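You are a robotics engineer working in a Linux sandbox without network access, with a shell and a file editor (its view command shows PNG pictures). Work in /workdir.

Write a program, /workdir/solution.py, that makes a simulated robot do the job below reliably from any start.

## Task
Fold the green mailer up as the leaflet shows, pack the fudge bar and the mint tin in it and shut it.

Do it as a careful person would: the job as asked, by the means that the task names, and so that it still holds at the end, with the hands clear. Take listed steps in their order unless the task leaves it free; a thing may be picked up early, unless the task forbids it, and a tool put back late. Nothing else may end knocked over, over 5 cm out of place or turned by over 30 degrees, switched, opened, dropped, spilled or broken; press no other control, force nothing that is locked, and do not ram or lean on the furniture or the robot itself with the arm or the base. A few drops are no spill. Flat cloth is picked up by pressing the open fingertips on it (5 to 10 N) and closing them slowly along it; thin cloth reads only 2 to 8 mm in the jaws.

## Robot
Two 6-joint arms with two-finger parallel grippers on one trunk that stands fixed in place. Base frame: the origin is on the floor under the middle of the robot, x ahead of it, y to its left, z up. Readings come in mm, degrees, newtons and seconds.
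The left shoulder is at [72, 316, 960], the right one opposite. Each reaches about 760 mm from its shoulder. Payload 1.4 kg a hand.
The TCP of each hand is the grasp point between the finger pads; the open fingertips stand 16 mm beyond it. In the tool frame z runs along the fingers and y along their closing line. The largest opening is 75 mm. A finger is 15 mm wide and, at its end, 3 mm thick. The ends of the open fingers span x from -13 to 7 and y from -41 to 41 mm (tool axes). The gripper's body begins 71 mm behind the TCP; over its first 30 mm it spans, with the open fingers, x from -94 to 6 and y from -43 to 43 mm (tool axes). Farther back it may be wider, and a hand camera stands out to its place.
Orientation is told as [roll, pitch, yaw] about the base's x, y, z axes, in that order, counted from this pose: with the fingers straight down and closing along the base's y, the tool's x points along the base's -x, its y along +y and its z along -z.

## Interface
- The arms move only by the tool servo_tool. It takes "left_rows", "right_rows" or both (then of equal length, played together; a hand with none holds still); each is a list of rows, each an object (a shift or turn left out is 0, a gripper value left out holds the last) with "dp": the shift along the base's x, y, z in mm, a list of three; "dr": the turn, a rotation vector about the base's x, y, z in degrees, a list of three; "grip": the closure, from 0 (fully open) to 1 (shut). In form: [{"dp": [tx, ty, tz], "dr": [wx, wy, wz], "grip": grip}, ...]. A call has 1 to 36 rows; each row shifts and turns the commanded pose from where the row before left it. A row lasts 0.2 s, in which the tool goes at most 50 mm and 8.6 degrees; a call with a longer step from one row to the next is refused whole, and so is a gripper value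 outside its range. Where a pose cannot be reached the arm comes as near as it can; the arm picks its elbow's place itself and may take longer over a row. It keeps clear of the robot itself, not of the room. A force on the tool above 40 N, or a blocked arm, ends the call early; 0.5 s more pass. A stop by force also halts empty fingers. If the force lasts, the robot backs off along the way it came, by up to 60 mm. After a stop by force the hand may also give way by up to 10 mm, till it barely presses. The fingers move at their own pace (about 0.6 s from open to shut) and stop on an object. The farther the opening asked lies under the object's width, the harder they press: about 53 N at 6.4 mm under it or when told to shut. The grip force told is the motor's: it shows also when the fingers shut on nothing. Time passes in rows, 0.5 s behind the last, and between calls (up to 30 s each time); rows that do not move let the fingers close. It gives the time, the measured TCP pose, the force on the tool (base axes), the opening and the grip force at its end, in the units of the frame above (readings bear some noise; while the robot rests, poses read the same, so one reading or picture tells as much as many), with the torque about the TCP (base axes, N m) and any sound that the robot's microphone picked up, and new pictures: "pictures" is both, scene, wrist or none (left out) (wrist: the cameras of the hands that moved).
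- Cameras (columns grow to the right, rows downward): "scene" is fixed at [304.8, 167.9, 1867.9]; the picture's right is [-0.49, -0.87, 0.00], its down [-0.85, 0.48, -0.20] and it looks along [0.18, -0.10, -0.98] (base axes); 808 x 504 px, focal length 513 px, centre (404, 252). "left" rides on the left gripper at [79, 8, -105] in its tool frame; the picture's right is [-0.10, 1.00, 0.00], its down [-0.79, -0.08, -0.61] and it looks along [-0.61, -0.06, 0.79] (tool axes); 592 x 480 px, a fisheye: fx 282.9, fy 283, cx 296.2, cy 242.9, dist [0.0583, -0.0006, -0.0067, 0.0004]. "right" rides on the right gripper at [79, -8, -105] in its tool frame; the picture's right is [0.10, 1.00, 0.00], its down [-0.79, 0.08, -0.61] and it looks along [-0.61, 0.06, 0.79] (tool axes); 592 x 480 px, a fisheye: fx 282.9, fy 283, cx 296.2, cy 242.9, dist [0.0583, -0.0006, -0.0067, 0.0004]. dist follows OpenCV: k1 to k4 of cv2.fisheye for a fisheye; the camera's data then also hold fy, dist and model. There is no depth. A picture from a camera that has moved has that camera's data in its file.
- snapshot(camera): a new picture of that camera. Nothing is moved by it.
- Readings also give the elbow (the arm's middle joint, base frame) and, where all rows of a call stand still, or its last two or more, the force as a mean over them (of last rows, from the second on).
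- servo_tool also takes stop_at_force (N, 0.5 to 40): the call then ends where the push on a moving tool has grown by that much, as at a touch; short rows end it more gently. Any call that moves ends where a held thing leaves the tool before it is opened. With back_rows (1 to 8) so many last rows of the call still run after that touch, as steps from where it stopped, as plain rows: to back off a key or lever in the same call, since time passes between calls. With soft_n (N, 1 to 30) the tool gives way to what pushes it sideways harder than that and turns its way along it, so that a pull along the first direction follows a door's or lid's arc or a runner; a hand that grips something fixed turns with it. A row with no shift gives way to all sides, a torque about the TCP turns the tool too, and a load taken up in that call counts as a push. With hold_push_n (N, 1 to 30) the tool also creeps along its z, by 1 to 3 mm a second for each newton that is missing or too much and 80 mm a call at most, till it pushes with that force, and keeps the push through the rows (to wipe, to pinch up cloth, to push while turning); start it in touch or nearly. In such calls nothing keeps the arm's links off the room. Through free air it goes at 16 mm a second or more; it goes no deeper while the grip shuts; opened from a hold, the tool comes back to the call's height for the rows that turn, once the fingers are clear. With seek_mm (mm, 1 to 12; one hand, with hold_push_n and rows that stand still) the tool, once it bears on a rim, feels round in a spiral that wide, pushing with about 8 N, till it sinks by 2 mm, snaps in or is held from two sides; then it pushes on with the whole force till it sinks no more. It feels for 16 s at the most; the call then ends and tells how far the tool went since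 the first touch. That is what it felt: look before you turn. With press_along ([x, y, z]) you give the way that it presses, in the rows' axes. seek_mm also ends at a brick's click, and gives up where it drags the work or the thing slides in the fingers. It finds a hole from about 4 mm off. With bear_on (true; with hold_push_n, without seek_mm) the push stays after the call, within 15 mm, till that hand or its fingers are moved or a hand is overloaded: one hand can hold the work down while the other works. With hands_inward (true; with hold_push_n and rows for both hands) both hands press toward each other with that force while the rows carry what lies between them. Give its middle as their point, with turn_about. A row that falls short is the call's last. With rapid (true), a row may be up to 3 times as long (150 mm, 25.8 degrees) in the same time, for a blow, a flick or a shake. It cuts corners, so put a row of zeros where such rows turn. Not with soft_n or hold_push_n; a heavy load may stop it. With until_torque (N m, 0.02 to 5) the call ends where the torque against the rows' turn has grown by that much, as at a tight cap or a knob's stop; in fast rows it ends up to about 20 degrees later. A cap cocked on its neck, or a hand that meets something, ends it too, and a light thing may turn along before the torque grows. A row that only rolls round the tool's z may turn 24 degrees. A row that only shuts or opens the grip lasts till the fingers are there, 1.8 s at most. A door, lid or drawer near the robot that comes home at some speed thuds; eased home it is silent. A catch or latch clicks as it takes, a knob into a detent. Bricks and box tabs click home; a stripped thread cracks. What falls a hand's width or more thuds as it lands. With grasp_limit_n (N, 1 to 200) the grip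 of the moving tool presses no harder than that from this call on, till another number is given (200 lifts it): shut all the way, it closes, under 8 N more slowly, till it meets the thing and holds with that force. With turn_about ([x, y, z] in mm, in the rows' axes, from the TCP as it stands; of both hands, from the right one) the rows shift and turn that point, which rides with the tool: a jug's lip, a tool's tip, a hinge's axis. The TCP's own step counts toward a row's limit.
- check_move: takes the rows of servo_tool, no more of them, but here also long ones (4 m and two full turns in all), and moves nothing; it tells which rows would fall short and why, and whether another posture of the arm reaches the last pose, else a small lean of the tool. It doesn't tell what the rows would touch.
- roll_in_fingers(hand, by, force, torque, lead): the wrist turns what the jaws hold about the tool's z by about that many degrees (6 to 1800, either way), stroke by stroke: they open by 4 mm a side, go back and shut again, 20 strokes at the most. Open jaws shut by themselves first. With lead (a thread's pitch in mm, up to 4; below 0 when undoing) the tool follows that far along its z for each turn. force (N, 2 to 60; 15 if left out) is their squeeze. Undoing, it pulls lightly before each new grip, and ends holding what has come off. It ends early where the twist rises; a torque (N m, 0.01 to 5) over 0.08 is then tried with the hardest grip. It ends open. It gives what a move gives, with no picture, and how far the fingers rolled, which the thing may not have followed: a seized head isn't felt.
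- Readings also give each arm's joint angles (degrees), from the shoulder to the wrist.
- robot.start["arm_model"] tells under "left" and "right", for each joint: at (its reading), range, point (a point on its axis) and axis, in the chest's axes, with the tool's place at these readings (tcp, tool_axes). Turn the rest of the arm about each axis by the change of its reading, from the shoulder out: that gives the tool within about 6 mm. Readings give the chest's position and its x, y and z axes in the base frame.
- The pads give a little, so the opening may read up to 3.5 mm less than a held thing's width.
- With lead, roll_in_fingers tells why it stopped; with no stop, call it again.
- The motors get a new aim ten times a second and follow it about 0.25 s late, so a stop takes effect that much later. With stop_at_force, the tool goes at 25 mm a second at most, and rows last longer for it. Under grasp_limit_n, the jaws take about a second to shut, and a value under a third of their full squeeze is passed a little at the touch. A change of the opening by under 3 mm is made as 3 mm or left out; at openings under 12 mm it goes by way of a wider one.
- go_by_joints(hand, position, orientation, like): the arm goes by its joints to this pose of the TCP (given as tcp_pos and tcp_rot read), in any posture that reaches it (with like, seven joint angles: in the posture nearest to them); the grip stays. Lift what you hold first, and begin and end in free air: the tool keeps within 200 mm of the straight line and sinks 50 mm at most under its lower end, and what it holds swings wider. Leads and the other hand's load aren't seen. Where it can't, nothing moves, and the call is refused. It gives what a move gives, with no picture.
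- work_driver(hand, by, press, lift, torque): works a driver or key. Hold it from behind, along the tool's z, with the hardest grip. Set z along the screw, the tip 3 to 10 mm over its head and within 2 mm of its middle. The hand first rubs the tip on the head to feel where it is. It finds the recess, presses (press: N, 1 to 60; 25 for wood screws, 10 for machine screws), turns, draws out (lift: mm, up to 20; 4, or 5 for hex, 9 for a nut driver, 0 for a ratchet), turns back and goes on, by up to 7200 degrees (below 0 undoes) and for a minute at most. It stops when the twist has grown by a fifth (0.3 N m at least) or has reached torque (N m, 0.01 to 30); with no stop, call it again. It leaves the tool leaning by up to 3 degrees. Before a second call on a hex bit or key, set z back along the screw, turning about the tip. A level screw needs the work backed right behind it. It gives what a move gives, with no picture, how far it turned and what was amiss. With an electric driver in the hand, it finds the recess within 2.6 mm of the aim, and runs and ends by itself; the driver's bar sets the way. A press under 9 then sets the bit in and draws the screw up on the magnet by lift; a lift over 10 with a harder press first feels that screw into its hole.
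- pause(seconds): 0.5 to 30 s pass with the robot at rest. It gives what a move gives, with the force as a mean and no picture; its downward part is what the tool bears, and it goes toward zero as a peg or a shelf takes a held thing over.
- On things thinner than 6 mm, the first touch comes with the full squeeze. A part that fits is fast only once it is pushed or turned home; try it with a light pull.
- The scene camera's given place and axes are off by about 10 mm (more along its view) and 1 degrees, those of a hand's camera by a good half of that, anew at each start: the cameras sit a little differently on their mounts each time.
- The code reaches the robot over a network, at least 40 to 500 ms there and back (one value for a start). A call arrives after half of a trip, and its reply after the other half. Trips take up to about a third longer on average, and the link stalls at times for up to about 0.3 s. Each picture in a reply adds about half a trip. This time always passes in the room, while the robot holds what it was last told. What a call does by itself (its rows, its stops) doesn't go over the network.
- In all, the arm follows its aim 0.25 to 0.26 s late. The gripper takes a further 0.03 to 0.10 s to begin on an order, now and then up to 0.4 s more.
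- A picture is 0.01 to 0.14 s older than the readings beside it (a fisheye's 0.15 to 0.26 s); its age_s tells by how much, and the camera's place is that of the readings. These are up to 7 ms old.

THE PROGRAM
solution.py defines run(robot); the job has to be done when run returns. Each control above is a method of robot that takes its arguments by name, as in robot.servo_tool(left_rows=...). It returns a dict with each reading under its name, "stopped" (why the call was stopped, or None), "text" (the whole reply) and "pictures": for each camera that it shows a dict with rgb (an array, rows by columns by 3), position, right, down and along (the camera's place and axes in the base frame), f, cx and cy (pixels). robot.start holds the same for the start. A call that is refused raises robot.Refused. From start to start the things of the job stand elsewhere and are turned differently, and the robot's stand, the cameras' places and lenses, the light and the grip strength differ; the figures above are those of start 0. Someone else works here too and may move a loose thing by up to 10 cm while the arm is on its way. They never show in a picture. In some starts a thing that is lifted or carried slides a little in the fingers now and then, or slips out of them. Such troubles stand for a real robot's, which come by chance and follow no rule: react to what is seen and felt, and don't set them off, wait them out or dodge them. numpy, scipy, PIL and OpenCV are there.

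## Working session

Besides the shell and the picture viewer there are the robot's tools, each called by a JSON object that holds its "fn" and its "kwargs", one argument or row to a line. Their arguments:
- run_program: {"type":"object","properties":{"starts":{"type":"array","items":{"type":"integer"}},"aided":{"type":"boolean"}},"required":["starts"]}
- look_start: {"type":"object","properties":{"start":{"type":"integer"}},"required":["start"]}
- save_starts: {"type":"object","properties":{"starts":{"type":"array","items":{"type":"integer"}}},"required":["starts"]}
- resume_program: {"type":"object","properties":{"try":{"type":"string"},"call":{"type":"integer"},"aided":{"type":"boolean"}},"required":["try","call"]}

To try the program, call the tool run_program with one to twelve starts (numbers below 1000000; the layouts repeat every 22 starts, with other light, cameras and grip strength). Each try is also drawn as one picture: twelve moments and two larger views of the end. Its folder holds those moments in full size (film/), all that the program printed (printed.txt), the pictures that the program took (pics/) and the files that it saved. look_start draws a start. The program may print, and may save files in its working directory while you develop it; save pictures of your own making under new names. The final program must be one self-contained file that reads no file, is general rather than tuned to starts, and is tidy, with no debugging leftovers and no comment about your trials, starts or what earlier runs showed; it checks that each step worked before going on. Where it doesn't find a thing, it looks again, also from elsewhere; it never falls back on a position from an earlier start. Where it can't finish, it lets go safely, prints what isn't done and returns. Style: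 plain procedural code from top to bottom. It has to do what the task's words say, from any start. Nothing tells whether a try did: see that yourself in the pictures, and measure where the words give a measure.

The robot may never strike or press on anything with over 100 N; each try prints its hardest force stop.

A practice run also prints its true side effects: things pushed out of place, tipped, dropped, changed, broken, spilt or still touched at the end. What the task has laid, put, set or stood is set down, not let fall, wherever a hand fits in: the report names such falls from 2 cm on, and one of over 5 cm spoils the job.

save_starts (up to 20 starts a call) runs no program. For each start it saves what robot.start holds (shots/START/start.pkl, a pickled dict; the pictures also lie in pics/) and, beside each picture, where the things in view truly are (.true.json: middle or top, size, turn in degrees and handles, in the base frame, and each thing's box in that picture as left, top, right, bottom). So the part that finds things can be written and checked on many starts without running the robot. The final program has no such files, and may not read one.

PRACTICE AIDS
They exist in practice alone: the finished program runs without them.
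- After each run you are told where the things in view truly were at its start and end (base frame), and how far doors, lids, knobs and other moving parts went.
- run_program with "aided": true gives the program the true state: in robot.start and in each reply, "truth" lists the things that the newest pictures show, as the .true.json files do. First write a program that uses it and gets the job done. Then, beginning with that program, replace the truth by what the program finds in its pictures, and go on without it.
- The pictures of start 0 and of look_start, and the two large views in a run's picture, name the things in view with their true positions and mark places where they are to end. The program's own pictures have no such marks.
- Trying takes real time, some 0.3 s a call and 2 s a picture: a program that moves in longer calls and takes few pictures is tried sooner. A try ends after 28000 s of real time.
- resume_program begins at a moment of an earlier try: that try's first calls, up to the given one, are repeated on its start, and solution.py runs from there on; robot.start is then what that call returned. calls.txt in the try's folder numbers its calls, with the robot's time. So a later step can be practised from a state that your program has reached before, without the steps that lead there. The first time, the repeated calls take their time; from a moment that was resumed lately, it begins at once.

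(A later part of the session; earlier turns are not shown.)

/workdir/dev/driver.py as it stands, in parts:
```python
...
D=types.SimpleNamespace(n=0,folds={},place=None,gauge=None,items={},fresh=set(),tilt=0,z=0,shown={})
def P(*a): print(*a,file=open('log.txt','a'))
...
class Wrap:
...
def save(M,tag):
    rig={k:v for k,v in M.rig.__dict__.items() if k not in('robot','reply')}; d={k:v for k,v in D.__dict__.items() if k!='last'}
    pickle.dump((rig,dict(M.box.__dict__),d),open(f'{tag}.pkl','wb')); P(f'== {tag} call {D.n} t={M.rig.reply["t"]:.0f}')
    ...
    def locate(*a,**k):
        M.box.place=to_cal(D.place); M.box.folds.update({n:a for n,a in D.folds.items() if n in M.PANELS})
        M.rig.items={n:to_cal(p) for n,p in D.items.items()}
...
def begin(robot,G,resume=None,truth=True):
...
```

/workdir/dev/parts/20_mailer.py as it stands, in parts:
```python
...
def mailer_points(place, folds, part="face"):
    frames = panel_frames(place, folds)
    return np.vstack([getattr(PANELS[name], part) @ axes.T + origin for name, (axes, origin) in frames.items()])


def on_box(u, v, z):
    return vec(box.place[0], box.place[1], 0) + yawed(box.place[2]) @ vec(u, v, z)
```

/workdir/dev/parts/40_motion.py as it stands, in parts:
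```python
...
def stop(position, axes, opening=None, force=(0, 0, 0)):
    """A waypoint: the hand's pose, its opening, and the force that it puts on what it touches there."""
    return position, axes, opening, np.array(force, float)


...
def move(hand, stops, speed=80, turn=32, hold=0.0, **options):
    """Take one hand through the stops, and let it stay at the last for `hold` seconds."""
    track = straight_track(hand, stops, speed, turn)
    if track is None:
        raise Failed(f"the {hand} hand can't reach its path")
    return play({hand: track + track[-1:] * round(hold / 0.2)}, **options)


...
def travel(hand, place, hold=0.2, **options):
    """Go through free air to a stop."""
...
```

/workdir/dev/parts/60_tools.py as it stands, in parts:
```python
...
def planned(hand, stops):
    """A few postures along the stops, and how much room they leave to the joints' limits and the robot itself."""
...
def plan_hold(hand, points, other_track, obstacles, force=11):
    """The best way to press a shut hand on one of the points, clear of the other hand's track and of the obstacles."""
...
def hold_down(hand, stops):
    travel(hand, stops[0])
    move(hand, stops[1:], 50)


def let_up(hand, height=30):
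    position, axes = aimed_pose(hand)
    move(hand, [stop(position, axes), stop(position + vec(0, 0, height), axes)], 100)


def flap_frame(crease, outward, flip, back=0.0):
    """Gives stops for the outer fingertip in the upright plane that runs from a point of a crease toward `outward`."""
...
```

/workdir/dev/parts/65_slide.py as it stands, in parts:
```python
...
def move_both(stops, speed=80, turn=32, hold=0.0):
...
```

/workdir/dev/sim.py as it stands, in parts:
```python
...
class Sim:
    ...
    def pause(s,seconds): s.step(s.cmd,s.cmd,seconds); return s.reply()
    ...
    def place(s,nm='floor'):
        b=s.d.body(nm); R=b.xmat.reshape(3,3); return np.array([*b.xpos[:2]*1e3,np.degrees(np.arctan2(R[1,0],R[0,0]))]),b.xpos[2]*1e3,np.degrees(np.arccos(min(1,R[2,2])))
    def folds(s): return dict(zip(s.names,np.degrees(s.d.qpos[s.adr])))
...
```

{"fn": "resume_program", "kwargs": {
  "try": "020_start4",
  "call": 63,
  "aided": true
}}

```text
start 4: the program ran to its end; ended at 196 s after 28 calls; force stops 0; side effects: favour back is still touched; picture: runs/027_start4/film.png
truly, at the start (base frame, mm): green mailer middle [424.0, 114.0, 741.0], turned 94.0 degrees; fudge bar middle [496.0, 361.0, 749.0], turned 72.0 degrees; green mailer inside top [420.0, 114.0, 743.0], turned 94.0 degrees; mint tin middle [425.0, -365.0, 749.0], turned 31.0 degrees; chocolate mousse middle [300.0, -650.0, 769.0], turned -90.0 degrees; green mailer right inner wall middle [409.0, 308.0, 741.0], turned to 0.0 degrees (shut 90.0, open 0.0); green mailer right wall top middle [412.0, 274.0, 741.0], turned to 0.0 degrees (shut 90.0, open 0.0); green mailer right back ear middle [329.0, 223.0, 741.0], turned to 0.0 degrees (shut 90.0, open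 0.0); green mailer right lid wing middle [241.0, 207.0, 741.0], turned to 0.0 degrees (shut 90.0, open 0.0); pistachio mousse middle [300.0, -725.0, 769.0], turned -90.0 degrees; green mailer right outer wall middle [414.0, 239.0, 741.0], turned to 0.0 degrees (shut 90.0, open 0.0); green mailer right front ear middle [502.0, 235.0, 741.0], turned to -0.0 degrees (shut 90.0, open 0.0); raspberry mousse middle [300.0, -800.0, 769.0], turned -90.0 degrees; red napkin middle [491.0, -750.0, 762.0], its own corners [[414.0, -772.0, 745.0], [484.0, -844.0, 741.0], [566.0, -836.0, 772.0], [409.0, -635.0, 744.0]], 18% lying open; green mailer lid middle [250.0, 102.0, 741.0], turned to -0.0 degrees (shut 90.0, open 0.0)
truly, at the end (base frame, mm): green mailer middle [401.0, 57.0, 757.0], turned 174.0 degrees; fudge bar middle [496.0, 361.0, 749.0], turned 72.0 degrees; green mailer inside top [400.0, 52.0, 758.0], turned 174.0 degrees; mint tin middle [425.0, -365.0, 749.0], turned 31.0 degrees; green mailer back wall middle [391.0, -29.0, 742.0], turned to 15.6 degrees (shut 90.0, open 0.0); green mailer lid middle [382.0, -115.0, 742.0], turned to 0.6 degrees (shut 90.0, open 0.0); green mailer front wall middle [410.0, 140.0, 782.0], turned to 1.1 degrees (shut 90.0, open 0.0); green mailer right back ear middle [277.0, -15.0, 742.0], turned to 0.1 degrees (shut 90.0, open 0.0); green mailer right lid wing middle [277.0, -104.0, 742.0], turned to 0.1 degrees (shut 90.0, open 0.0); green mailer right front ear middle [295.0, 152.0, 781.0], turned to 0.0 degrees (shut 90.0, open 0.0); green mailer left lid wing middle [487.0, -126.0, 742.0], turned to 0.0 degrees (shut 90.0, open 0.0); green mailer left back ear middle [506.0, -40.0, 742.0], turned to 0.0 degrees (shut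 90.0, open 0.0); green mailer tuck flap middle [373.0, -197.0, 742.0], turned to -0.0 degrees (shut 90.0, open 0.0); green mailer right outer wall middle [276.0, 70.0, 757.0], turned to 0.4 degrees (shut 90.0, open 0.0); green mailer left front ear middle [524.0, 127.0, 781.0], turned to 0.0 degrees (shut 90.0, open 0.0); green mailer right wall top middle [242.0, 74.0, 758.0], turned to -0.0 degrees (shut 90.0, open 0.0)
truly, parts that move: green mailer right inner wall turns from 90 (shut) to 0 (open) degrees: 0 at the start, 0 to 0 on the way, 0 at the end; green mailer right wall top turns from 90 (shut) to 0 (open) degrees: 0 at the start, 0 to 0 on the way, -0 at the end; green mailer right back ear turns from 90 (shut) to 0 (open) degrees: 0 at the start, 0 to 0.1 on the way, 0.1 at the end; green mailer right lid wing turns from 90 (shut) to 0 (open) degrees: 0 at the start, 0 to 0.1 on the way, 0.1 at the end; green mailer right outer wall turns from 90 (shut) to 0 (open) degrees: 0 at the start, 0 to 0.4 on the way, 0.4 at the end; green mailer right front ear turns from 90 (shut) to 0 (open) degrees: -0 at the start, -0 to -0 on the way, 0 at the end; green mailer lid turns from 90 (shut) to 0 (open) degrees: -0 at the start, -0 to 0.6 on the way, 0.6 at the end; green mailer tuck flap turns from 90 (shut) to 0 (open) degrees: -0 at the start, -0 to -0 on the way, -0 at the end
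```

```bash
cd /workdir; cat runs/027_start4/log.txt | sed 's/ r @.* w0//; s/move_both:902//' | cut -c1-150
```

```text
TRIAL 10 6 1.1
10.173899324059903 25.75 [ 0.1  0.6 -0.8]
64 hold_down:822 
65 hold_down:823 
66 run:16 l @26,-105,29 e1,-0,1 F2,-1,0 w50 
67 run:16 l @27,-105,3 e2,0,0 F-1,-0,6 w49 
68 run:16 l @28,-95,3 e3,-0,0 F4,-3,4 w50 
69  l @29,-91,4 e4,4,1 F5,-8,3 w50 
70  l @28,-90,18 e3,4,-0 F-0,-7,-2 w50 box401,58,174/z6,t5 B=5 
71  l @28,-87,35 e3,4,1 F-1,-7,-2 w50 box401,57,174/z11,t11 B=10 F=4 
72  l @28,-83,47 e3,5,3 F4,-8,-0 w50 box401,56,174/z15,t15 B=15 F=6 
73  l @28,-80,57 e3,5,3 F4,-10,1 w50 box401,55,174/z19,t19 B=19 
74  l @28,-76,66 e3,5,3 F-3,-5,-0 w50 box400,54,174/z23,t23 B=22 
75  l @29,-72,75 e4,5,2 F5,-10,1 w50 box400,52,174/z26,t27 B=26 
76  l @29,-67,83 e4,4,1 F4,-11,2 w50 box400,50,174/z30,t30 B=30 
77  l @29,-62,91 e4,3,1 F3,-8,2 w50 box400,48,174/z33,t34 B=34 
78  l @26,-109,97 e1,1,-2 F-3,1,0 w50 box401,58,174/z7,t7 B=7 F=0 
TRIAL 18 10 0
79 run:16 l @23,-105,31 e-2,0,1 F0,-1,1 w50 
80 run:16 l @27,-105,5 e2,-0,1 F-1,0,7 w50 box401,59,174/z3,t2 B=2 
81 run:16 l @29,-93,6 e4,2,1 F5,-5,4 w50 box401,59,174/z3,t3 
82  l @29,-87,7 e4,8,2 F-1,-14,2 w51 
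83  l @29,-85,27 e4,9,4 F3,-16,1 w51 box401,58,174/z10,t10 B=10 
84  l @29,-83,43 e4,9,1 F2,-14,1 w51 box401,57,174/z15,t15 B=15 
85  l @29,-80,54 e4,8,1 F2,-11,2 w50 box401,56,174/z19,t19 B=18 
86  l @29,-75,65 e4,9,0 F3,-12,3 w51 box400,55,174/z22,t22 B=22 F=2 
87  l @29,-71,75 e4,9,-2 F-3,-10,4 w50 box400,53,174/z25,t25 B=25 
88  l @35,-45,85 e10,30,-3 F4,-4,0 w50 box400,47,174/z35,t38 B=37 F=6 
89  l @38,-28,93 e13,40,-5 F-2,-2,1 w50 box399,43,174/z40,t44 B=44 
90  l @39,-21,100 e14,41,-8 F-4,-0,1 w50 box399,41,174/z43,t47 B=47 
91  l @26,-109,96 e1,1,-3 F-6,2,-0 w50 box401,57,174/z16,t16 B=16 F=1 
== lifted call 91 t=196
```

```bash
cd /workdir
cat > solution.py <<'E'
import sys; sys.path.insert(0,'/workdir/dev')
from driver import *
def run(robot):
    M=begin(robot,globals(),'020_start4/slid')
    h,o='left','right'; yaw=box.place[2]; out=yaw-90; flip=-1 if cos(out+90)<0 else 1
    u=30*np.sign(cos(yaw))*-1; L=WALL; F=10; t0=7; op=45
    at=flap_frame(on_box(u,-FLOOR_V,0),out,flip)
    setting=[at(L+10,25,t0,op),at(L+10,0,t0,op,0,-3),at(L,0,t0,op,4,-4),at(L,0,t0,op,F,-4)]
    lifting=[at(L*cos(a),L*sin(a)+.5,t0-.8*a,op,F*cos(a)+3*sin(a),3*cos(a)-F*sin(a)) for a in (10,20,30,40)]
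    sweep=lambda a,f=0,r=47: at(r*cos(a)+3*sin(a),r*sin(a)-3*cos(a)+1.5,50,0,f*sin(a),f*cos(a))
    tr,room=planned(h,setting+lifting+[sweep(a) for a in(30,90,140)])
    obs=np.vstack([mailer_points(box.place,dict(box.folds,front=a)) for a in(90,120,141)]); obs=obs[obs[:,2]>8]
    hs,sc=plan_hold(o,[on_box(u,20,3),on_box(0,20,3),on_box(-u,20,3)],tr,obs,17); P(room,sc,hs[1][1][:,2])
    hold=lambda s:stop(*hs[1][:3],hs[2][3]-.5*s[3]*vec(1,1,0))
    hold_down(o,hs); travel(h,setting[0]); move(h,setting[1:2],60); move(h,setting[2:3],40); move_both({h:setting[3:],o:[hold(setting[3])]},40)
    for l in lifting: move_both({h:[l],o:[hold(l)]},60)
    move_both({h:[stop(*l[:3]),at(L+12,45,0,op)],o:hs[2:]},100); locate()
    if box.folds['front']<7: return
    move(h,[at(L+15,20,50,0),at(L+12,3,50,0),at(L-10,3,50,0)],80)
    for a in(25,45,70,95,120): move(h,[sweep(a,2)],80)
    for f,t in((5,0),(5,6),(15,0),(15,6),(15,20)):
        move(h,[sweep(125,3),sweep(141,f)],80)
        if t: rig.reply=rig.robot.pause(seconds=t); P('pause',t,D.folds['front'])
        move(h,[sweep(a) for a in(120,95,60)],80)
    rig.reply=rig.robot.pause(seconds=20); P(D.folds['front'])
    move(h,[at(70,70,45,0)]); let_up(o); locate(); save(M,'front')
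E
```

```text
(no output)
```

{"fn": "resume_program", "kwargs": {
  "try": "020_start4",
  "call": 63,
  "aided": true
}}

```text
start 4: the program ran to its end; ended at 171 s after 11 calls; force stops 0; side effects: favour is still touched; picture: runs/028_start4/film.png
truly, at the start (base frame, mm): green mailer middle [424.0, 114.0, 741.0], turned 94.0 degrees; fudge bar middle [496.0, 361.0, 749.0], turned 72.0 degrees; green mailer inside top [420.0, 114.0, 743.0], turned 94.0 degrees; mint tin middle [425.0, -365.0, 749.0], turned 31.0 degrees; chocolate mousse middle [300.0, -650.0, 769.0], turned -90.0 degrees; green mailer right inner wall middle [409.0, 308.0, 741.0], turned to 0.0 degrees (shut 90.0, open 0.0); green mailer right wall top middle [412.0, 274.0, 741.0], turned to 0.0 degrees (shut 90.0, open 0.0); green mailer right back ear middle [329.0, 223.0, 741.0], turned to 0.0 degrees (shut 90.0, open 0.0); green mailer right lid wing middle [241.0, 207.0, 741.0], turned to 0.0 degrees (shut 90.0, open 0.0); pistachio mousse middle [300.0, -725.0, 769.0], turned -90.0 degrees; green mailer right outer wall middle [414.0, 239.0, 741.0], turned to 0.0 degrees (shut 90.0, open 0.0); green mailer right front ear middle [502.0, 235.0, 741.0], turned to -0.0 degrees (shut 90.0, open 0.0); raspberry mousse middle [300.0, -800.0, 769.0], turned -90.0 degrees; red napkin middle [491.0, -750.0, 762.0], its own corners [[414.0, -772.0, 745.0], [484.0, -844.0, 741.0], [566.0, -836.0, 772.0], [409.0, -635.0, 744.0]], 18% lying open; green mailer lid middle [250.0, 102.0, 741.0], turned to -0.0 degrees (shut 90.0, open 0.0)
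truly, at the end (base frame, mm): green mailer middle [402.0, 60.0, 741.0], turned 174.0 degrees; fudge bar middle [496.0, 361.0, 749.0], turned 72.0 degrees; green mailer inside top [402.0, 56.0, 743.0], turned 174.0 degrees; mint tin middle [425.0, -365.0, 749.0], turned 31.0 degrees; green mailer front wall middle [412.0, 147.0, 742.0], turned to 0.0 degrees (shut 90.0, open 0.0); green mailer back wall middle [392.0, -28.0, 741.0], turned to -0.0 degrees (shut 90.0, open 0.0); green mailer right outer wall middle [278.0, 74.0, 742.0], turned to 0.0 degrees (shut 90.0, open 0.0); green mailer right back ear middle [278.0, -14.0, 742.0], turned to 0.0 degrees (shut 90.0, open 0.0); green mailer right front ear middle [297.0, 159.0, 742.0], turned to 0.0 degrees (shut 90.0, open 0.0); green mailer right wall top middle [243.0, 77.0, 742.0], turned to -0.0 degrees (shut 90.0, open 0.0); green mailer lid middle [383.0, -114.0, 742.0], turned to 0.0 degrees (shut 90.0, open 0.0); green mailer right lid wing middle [278.0, -102.0, 742.0], turned to 0.0 degrees (shut 90.0, open 0.0); green mailer left front ear middle [526.0, 133.0, 742.0], turned to 0.0 degrees (shut 90.0, open 0.0); green mailer left back ear middle [507.0, -39.0, 742.0], turned to 0.0 degrees (shut 90.0, open 0.0); green mailer right inner wall middle [209.0, 81.0, 742.0], turned to 0.0 degrees (shut 90.0, open 0.0); green mailer left outer wall middle [526.0, 46.0, 742.0], turned to 0.0 degrees (shut 90.0, open 0.0)
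truly, parts that move: green mailer right inner wall turns from 90 (shut) to 0 (open) degrees: 0 at the start, 0 to 0 on the way, 0 at the end; green mailer right wall top turns from 90 (shut) to 0 (open) degrees: 0 at the start, 0 to 0 on the way, -0 at the end; green mailer right back ear turns from 90 (shut) to 0 (open) degrees: 0 at the start, 0 to 0 on the way, 0 at the end; green mailer right lid wing turns from 90 (shut) to 0 (open) degrees: 0 at the start, 0 to 0 on the way, 0 at the end; green mailer right outer wall turns from 90 (shut) to 0 (open) degrees: 0 at the start, 0 to 0 on the way, 0 at the end; green mailer right front ear turns from 90 (shut) to 0 (open) degrees: -0 at the start, -0 to -0 on the way, 0 at the end; green mailer lid turns from 90 (shut) to 0 (open) degrees: -0 at the start, -0 to -0 on the way, 0 at the end; green mailer tuck flap turns from 90 (shut) to 0 (open) degrees: -0 at the start, -0 to -0 on the way, -0 at the end
```

```bash
cd /workdir; cat runs/028_start4/log.txt | sed 's/ r @.* w0//; s/move_both:902//' | cut -c1-150
```

```text
52.97518307152339 24.05 [ 0.4  0.5 -0.7]
64 hold_down:822 
65 hold_down:823 box401,59,174 
66 run:15 l @31,-107,29 e1,-0,1 F1,-1,0 w45 
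67 run:15 l @31,-108,3 e1,-0,0 F-1,-0,6 w44 
68 run:15 l @31,-98,4 e1,-1,1 F-4,-2,1 w45 
69  l @32,-95,4 e2,3,1 F-0,-7,3 w45 box402,59,174 
70  l @32,-93,12 e2,3,1 F2,-9,-2 w45 F=11 
71  l @30,-54,22 e0,39,4 F3,-1,-1 w45 F=0 
72  l @31,-49,24 e1,41,-1 F2,-1,-0 w45 
73  l @33,-47,25 e3,37,-7 F5,-4,1 w45 
74  l @31,-108,43 e1,1,-2 F-2,1,-0 w45 box402,60,174 
```

```bash
cd /workdir; ls dev dev/parts; wc -l dev/parts/*
```

```text
dev:
__pycache__
driver.py
dry.py
guard.pkl
guard2.pkl
guardfit.py
lib0.py
mont.py
parts
shape.py
sim.py
vis.py

dev/parts:
10_head.py
20_mailer.py
30_arms.py
40_motion.py
50_vision.py
55_calib.py
57_table.py
60_tools.py
65_slide.py
   85 dev/parts/10_head.py
   73 dev/parts/20_mailer.py
  130 dev/parts/30_arms.py
  154 dev/parts/40_motion.py
  183 dev/parts/50_vision.py
  127 dev/parts/55_calib.py
   27 dev/parts/57_table.py
   68 dev/parts/60_tools.py
   81 dev/parts/65_slide.py
  928 total
```

```bash
cd /workdir; cat dev/parts/10_head.py dev/parts/20_mailer.py dev/parts/30_arms.py
```

```text
"""Fold the green mailer, pack the fudge bar and the mint tin in it, and shut it.

Lengths are in mm, angles in degrees.  The work frame is the robot's base frame with z = 0 on the table.
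The mailer's frame lies in the middle of its floor: u to the right, v toward the lid, z up.
A hand's pose is (position of the point between its fingertips, tool axes).
"""
from types import SimpleNamespace

import cv2
import numpy as np
from scipy.ndimage import map_coordinates
from scipy.optimize import least_squares

TABLE_HEIGHT = 740.0
HANDS = ("left", "right")
SIDE = {"left": -1, "right": 1}
OTHER = {"left": "right", "right": "left"}
JOINTS = [0, 1, 3, 4, 5, 6]
TIP = 16.0
OPEN = 75.0
STIFFNESS = np.array([80.0, 80.0, 80.0, 40.0, 15.0, 15.0])

rig = SimpleNamespace()
box = SimpleNamespace()


class Failed(Exception):
    """A step did not work."""


# ---------------------------------------------------------------- geometry

def vec(*values):
    return np.array(values, float)


def sin(angle):
    return np.sin(np.radians(angle))


def cos(angle):
    return np.cos(np.radians(angle))


def unit(v):
    return np.asarray(v, float) / np.linalg.norm(v)


def wrap(angle):
    return (angle + 180) % 360 - 180


def rotation(rotvec):
    return cv2.Rodrigues(np.radians(np.asarray(rotvec, float)))[0]


def rotvec(matrix):
    return np.degrees(cv2.Rodrigues(matrix)[0].ravel())


def yawed(angle):
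    return rotation([0, 0, angle])


def squared_up(matrix):
    u, _, v = np.linalg.svd(matrix)
    return u @ v


def tool_axes(heading, lean=0.0, back=0.0):
    """Fingers down, with the hand's bulge toward `heading`.  The wrist then leans away from the bulge by `back`,
    and to the right of it by `lean`."""
    return yawed(heading) @ rotation([lean, 0, 0]) @ rotation([0, -back, 0]) @ np.diag([-1.0, 1.0, -1.0])


def along_outline(corners, step):
    """Points along a closed polygon, and the direction of its edge at each."""
    points, directions = [], []
    for a, b in zip(corners, np.roll(corners, -1, axis=0)):
        count = int(np.ceil(np.linalg.norm(b - a) / step))
        points += [a + (b - a) * (i + 0.5) / count for i in range(count)]
        directions += [unit(b - a)] * count
    return np.array(points), np.array(directions)


# ---------------------------------------------------------------- the mailer's pattern

CARD = 3.0
FLOOR_U, FLOOR_V = 93.2, 56.5
EAR_U, WING_U = 90.0, 81.5
LID_V, TUCK_V = 119.5, 229.4
FRONT_EDGE, TUCK_EDGE, SIDE_EDGE = 119.7, 287.3, 225.0
WALL = 63.0


def make_panels():
    """name: parent, a point of its crease, the crease's axis, and its outline in the flat blank."""
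    def panel(parent, pivot, axis, outline):
        outline = np.c_[np.array(outline, float), np.full(len(outline), CARD / 2)]
        rim, direction = along_outline(outline, 7.0)
        grid = np.mgrid[-228:229:12, -114:290:12].reshape(2, -1).T.astype(float)
        flat = outline[:, :2].astype(np.float32)
        face = [(*p, CARD / 2) for p in grid if cv2.pointPolygonTest(flat, tuple(p), True) > 2]
        return SimpleNamespace(parent=parent, pivot=vec(*pivot, CARD / 2), axis=vec(*axis, 0), outline=outline,
                               rim=rim, direction=direction, face=np.array(face).reshape(-1, 3))

    def both_halves(half):
        return half + [(-u, v) for u, v in reversed(half)]

    panels = {
        "floor": panel(None, (0, 0), (1, 0), both_halves([(94.5, -57.8), (94.5, 57.8)])),
        "front": panel("floor", (0, -FLOOR_V), (-1, 0), both_halves([(91.3, -FRONT_EDGE), (91.3, -FLOOR_V)])),
        "back": panel("floor", (0, FLOOR_V), (1, 0), both_halves([(91.3, FLOOR_V), (91.3, 120.7)])),
        "lid": panel("back", (0, LID_V), (1, 0), both_halves([(83.5, LID_V), (83.5, 230.8)])),
        "tuck": panel("lid", (0, TUCK_V), (1, 0), both_halves(
            [(78.5, TUCK_V), (78.5, 266), (76.9, 274), (72.3, 281), (65.5, 285.6), (57.5, TUCK_EDGE)])),
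    }
    ear = [(EAR_U, 60.5), (139, 60.5), (143.6, 65), (143.6, 103.5), (120, 116.4), (EAR_U, 116.4)]
    wing = [(WING_U, 123), (93, 125), (100, 128.5), (108, 134.5), (117.5, 144.5), (137, 169.6), (137, 204.6),
            (WING_U, 222.4)]
    for side in HANDS:
        s = SIDE[side]
        for name, parent, crease, outline in (
                ("front ear", "front", EAR_U, [(u, -v) for u, v in ear]),
                ("back ear", "back", EAR_U, ear),
                ("wing", "lid", WING_U, wing),
                ("outer", "floor", FLOOR_U, [(FLOOR_U, -57.8), (157.8, -57.8), (157.8, 57.8), (FLOOR_U, 57.8)]),
                ("top", side + " outer", 156.3, [(156.3, -55), (164.5, -55), (164.5, 55), (156.3, 55)]),
                ("inner", side + " top", 163.2, [(163.2, -52.6), (SIDE_EDGE, -52.6), (SIDE_EDGE, 52.6), (163.2, 52.6)])):
            panels[f"{side} {name}"] = panel(parent, (s * crease, 0), (0, -s), [(s * u, v) for u, v in outline])
    return panels


PANELS = make_panels()


def panel_frames(place, folds):
    """For each panel, the (R, t) that takes its points in the flat blank to the work frame."""
    frames = {}
    for name, panel in PANELS.items():
        if panel.parent is None:
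            frames[name] = yawed(place[2]), vec(place[0], place[1], 0)
        else:
            axes, origin = frames[panel.parent]
            turn = rotation(panel.axis * folds[name])
            frames[name] = axes @ turn, origin + axes @ (panel.pivot - turn @ panel.pivot)
    return frames


def mailer_points(place, folds, part="face"):
    frames = panel_frames(place, folds)
    return np.vstack([getattr(PANELS[name], part) @ axes.T + origin for name, (axes, origin) in frames.items()])


def on_box(u, v, z):
    return vec(box.place[0], box.place[1], 0) + yawed(box.place[2]) @ vec(u, v, z)


# ---------------------------------------------------------------- the arms

def load_arm(hand):
    """The arm's model, with balls round its links (centre, link, radius, radius against the trunk, finger side)."""
    start = rig.robot.start
    model = start["arm_model"][hand]
    chest = vec(*start["chest position"]) - vec(0, 0, TABLE_HEIGHT)
    arm = SimpleNamespace(zero=np.array(model["at"])[JOINTS], limits=np.array(model["range"])[JOINTS],
                          points=np.array(model["point"])[JOINTS] + chest,
                          axes=np.array([unit(model["axis"][j]) for j in JOINTS]),
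                          tool=squared_up(np.array(model["tool_axes"]).T),
                          offsets=np.zeros(6), shift=np.zeros(3), tip_shift=np.zeros(3))
    tcp = chest + model["tcp"]
    arm.tip = tcp + TIP * arm.tool[:, 2]
    arm.aim = arm.zero.copy()
    arm.opening = start[hand + "_width"]
    arm.force = np.zeros(3)
    arm.posture = arm.zero.copy()

    camera_y = -8 * SIDE[hand]
    in_tool = [((x, s * y, z), radius, radius + 6, s) for s in (-1, 1) for x, y, z, radius in (
        (0, 2, 8, 9), (-5, 3, -4, 11), (-3, 4, -16, 11), (-22, 4, -16, 11), (-2, 7, -32, 14), (-22, 7, -32, 14),
        (-42, 7, -32, 14), (-3, 10, -50, 16), (-25, 10, -50, 16), (-50, 10, -50, 16), (-85, 10, -50, 16))]
    in_tool += [((x, y, -75), 18, 30, 0) for x in (-85, -58, -30, -3) for y in (-35, 0, 35)]
    in_tool += [((-44, 0, z), 32, 42, 0) for z in (-100, -120, -140)] + [((-44, 0, -167), 36, 45, 0)]
    in_tool += [((-88, y, -100), 16, 25, 0) for y in (-15, 15)] + [((87, camera_y, -116), 20, 28, 0)]
    in_tool += [((x, camera_y * (x + 10) / 80, -118), 13, 18, 0) for x in range(-10, 71, 16)]
    balls = [(tcp + arm.tool @ centre, 5, *rest) for centre, *rest in in_tool]
    wrist = tcp + arm.tool @ vec(-44, 0, -167)
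    _, shoulder, elbow, joint4, joint5, _ = arm.points
    forearm = unit(joint4 - elbow)
    above = np.cross(arm.axes[3], forearm)
    balls += [(wrist + (joint5 - wrist) * s, 3, 42, 48, 0) for s in (0.9, 1.6)]
    balls += [(joint4 + arm.axes[3] * s, 2, 48, 56, 0) for s in (-10, 10)]
    balls += [(p, 2, 42, 45, 0) for p in np.linspace(elbow + 58 * above * np.sign(above[2]) + 45 * forearm, joint4, 8)]
    balls += [(p, 1, 42, 0, 0) for p in np.linspace(shoulder, elbow, 8)]
    arm.centres, arm.links, arm.radii, arm.trunk_radii, arm.fingers = (np.array(column) for column in zip(*balls))
    return arm


def link_frames(arm, joints):
    axes, origin, frames = np.eye(3), np.zeros(3), []
    for axis, point, angle in zip(arm.axes, arm.points, joints - arm.zero):
        turn = rotation(axis * angle)
        axes, origin = axes @ turn, origin + axes @ (point - turn @ point)
        frames.append((axes, origin))
    return frames


def model_pose(arm, joints):
    """Where the robot believes its hand to be at these joint readings."""
    axes, origin = link_frames(arm, joints)[-1]
    return axes @ arm.tip + origin, axes @ arm.tool


def true_pose(arm, joints):
    position, axes = model_pose(arm, joints + arm.offsets)
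    return position + arm.shift + axes @ arm.tip_shift, axes


def tip_jacobian(arm, joints):
    frames = link_frames(arm, joints)
    tip = frames[-1][0] @ arm.tip + frames[-1][1]
    axes = np.array([f[0] @ axis for f, axis in zip(frames, arm.axes)])
    points = np.array([f[0] @ point + f[1] for f, point in zip(frames, arm.points)])
    return tip, frames[-1][0] @ arm.tool, np.r_[np.cross(axes, tip - points).T, 150 * axes.T]


def solve_joints(arm, pose, seed):
    """The joint readings near `seed` at which the hand truly stands at `pose`, or None."""
    joints, target = seed + arm.offsets, pose[0] - arm.shift - pose[1] @ arm.tip_shift
    for _ in range(25):
        tip, axes, jacobian = tip_jacobian(arm, joints)
        error = np.r_[target - tip, 150 * np.radians(rotvec(pose[1] @ axes.T))]
        if np.abs(error).max() < 0.05:
            joints = joints - arm.offsets
            return joints if joint_margin(arm, joints) > 1 else None
        step = np.degrees(np.linalg.solve(jacobian.T @ jacobian + 20 * np.eye(6), jacobian.T @ error))
        joints = joints + step * min(1, 20 / np.abs(step).max())
    return None


def leaning_in(arm, joints, force):
    """The command at which the soft joints push with `force` on something that stops them at `joints`."""
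    return joints + np.degrees(tip_jacobian(arm, joints)[2][:3].T @ force / 1000 / STIFFNESS)


def joint_margin(arm, joints):
    return np.minimum(joints - arm.limits[:, 0], arm.limits[:, 1] - joints).min()


def posture(hand, pose):
    """The elbow-up joint readings for a pose, or None."""
    arm = rig.arms[hand]
    reach = pose[0] - arm.points[0]
    azimuth = np.degrees(np.arctan2(reach[1], reach[0]))
    roll = wrap(azimuth - np.degrees(np.arctan2(-pose[1][1, 0], -pose[1][0, 0])))
    return solve_joints(arm, pose, vec(azimuth, 35, 80, 55, 90, np.clip(roll, -110, 110)))


def arm_balls(hand, joints, opening):
    arm = rig.arms[hand]
    frames = link_frames(arm, joints)
    centres = arm.centres + np.outer(arm.fingers * opening / 2, arm.tool[:, 1])
    axes, origins = np.array([f[0] for f in frames]), np.array([f[1] for f in frames])
    return np.einsum("nij,nj->ni", axes[arm.links], centres) + origins[arm.links]


def least_distance(a, radii_a, b, radii_b):
    squares = (a * a).sum(1)[:, None] + (b * b).sum(1) - 2 * a @ b.T
    return (np.sqrt(np.maximum(squares, 0)) - radii_a[:, None] - radii_b).min(initial=1000)


def self_clearance(hand, joints, opening, other_joints=None):
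    """How far the arm keeps from the trunk's plate and from the other arm."""
    arm, other = rig.arms[hand], rig.arms[OTHER[hand]]
    balls = arm_balls(hand, joints, opening)
    outside = np.maximum(0, np.maximum(vec(-200, -500, 65) - balls, balls - vec(152, 500, 108)))
    others = arm_balls(OTHER[hand], other.aim if other_joints is None else other_joints, other.opening)
    return min((np.linalg.norm(outside, axis=1) - arm.trunk_radii).min(),
               least_distance(balls, arm.radii, others, other.radii))


def room_clearance(hand, joints, opening, obstacles):
    """How far the arm keeps from the table and from the given points."""
    arm = rig.arms[hand]
    balls = arm_balls(hand, joints + arm.offsets, opening) + arm.shift
    return min((balls[:, 2] - arm.radii).min(), least_distance(balls, arm.radii, obstacles, 0))
```

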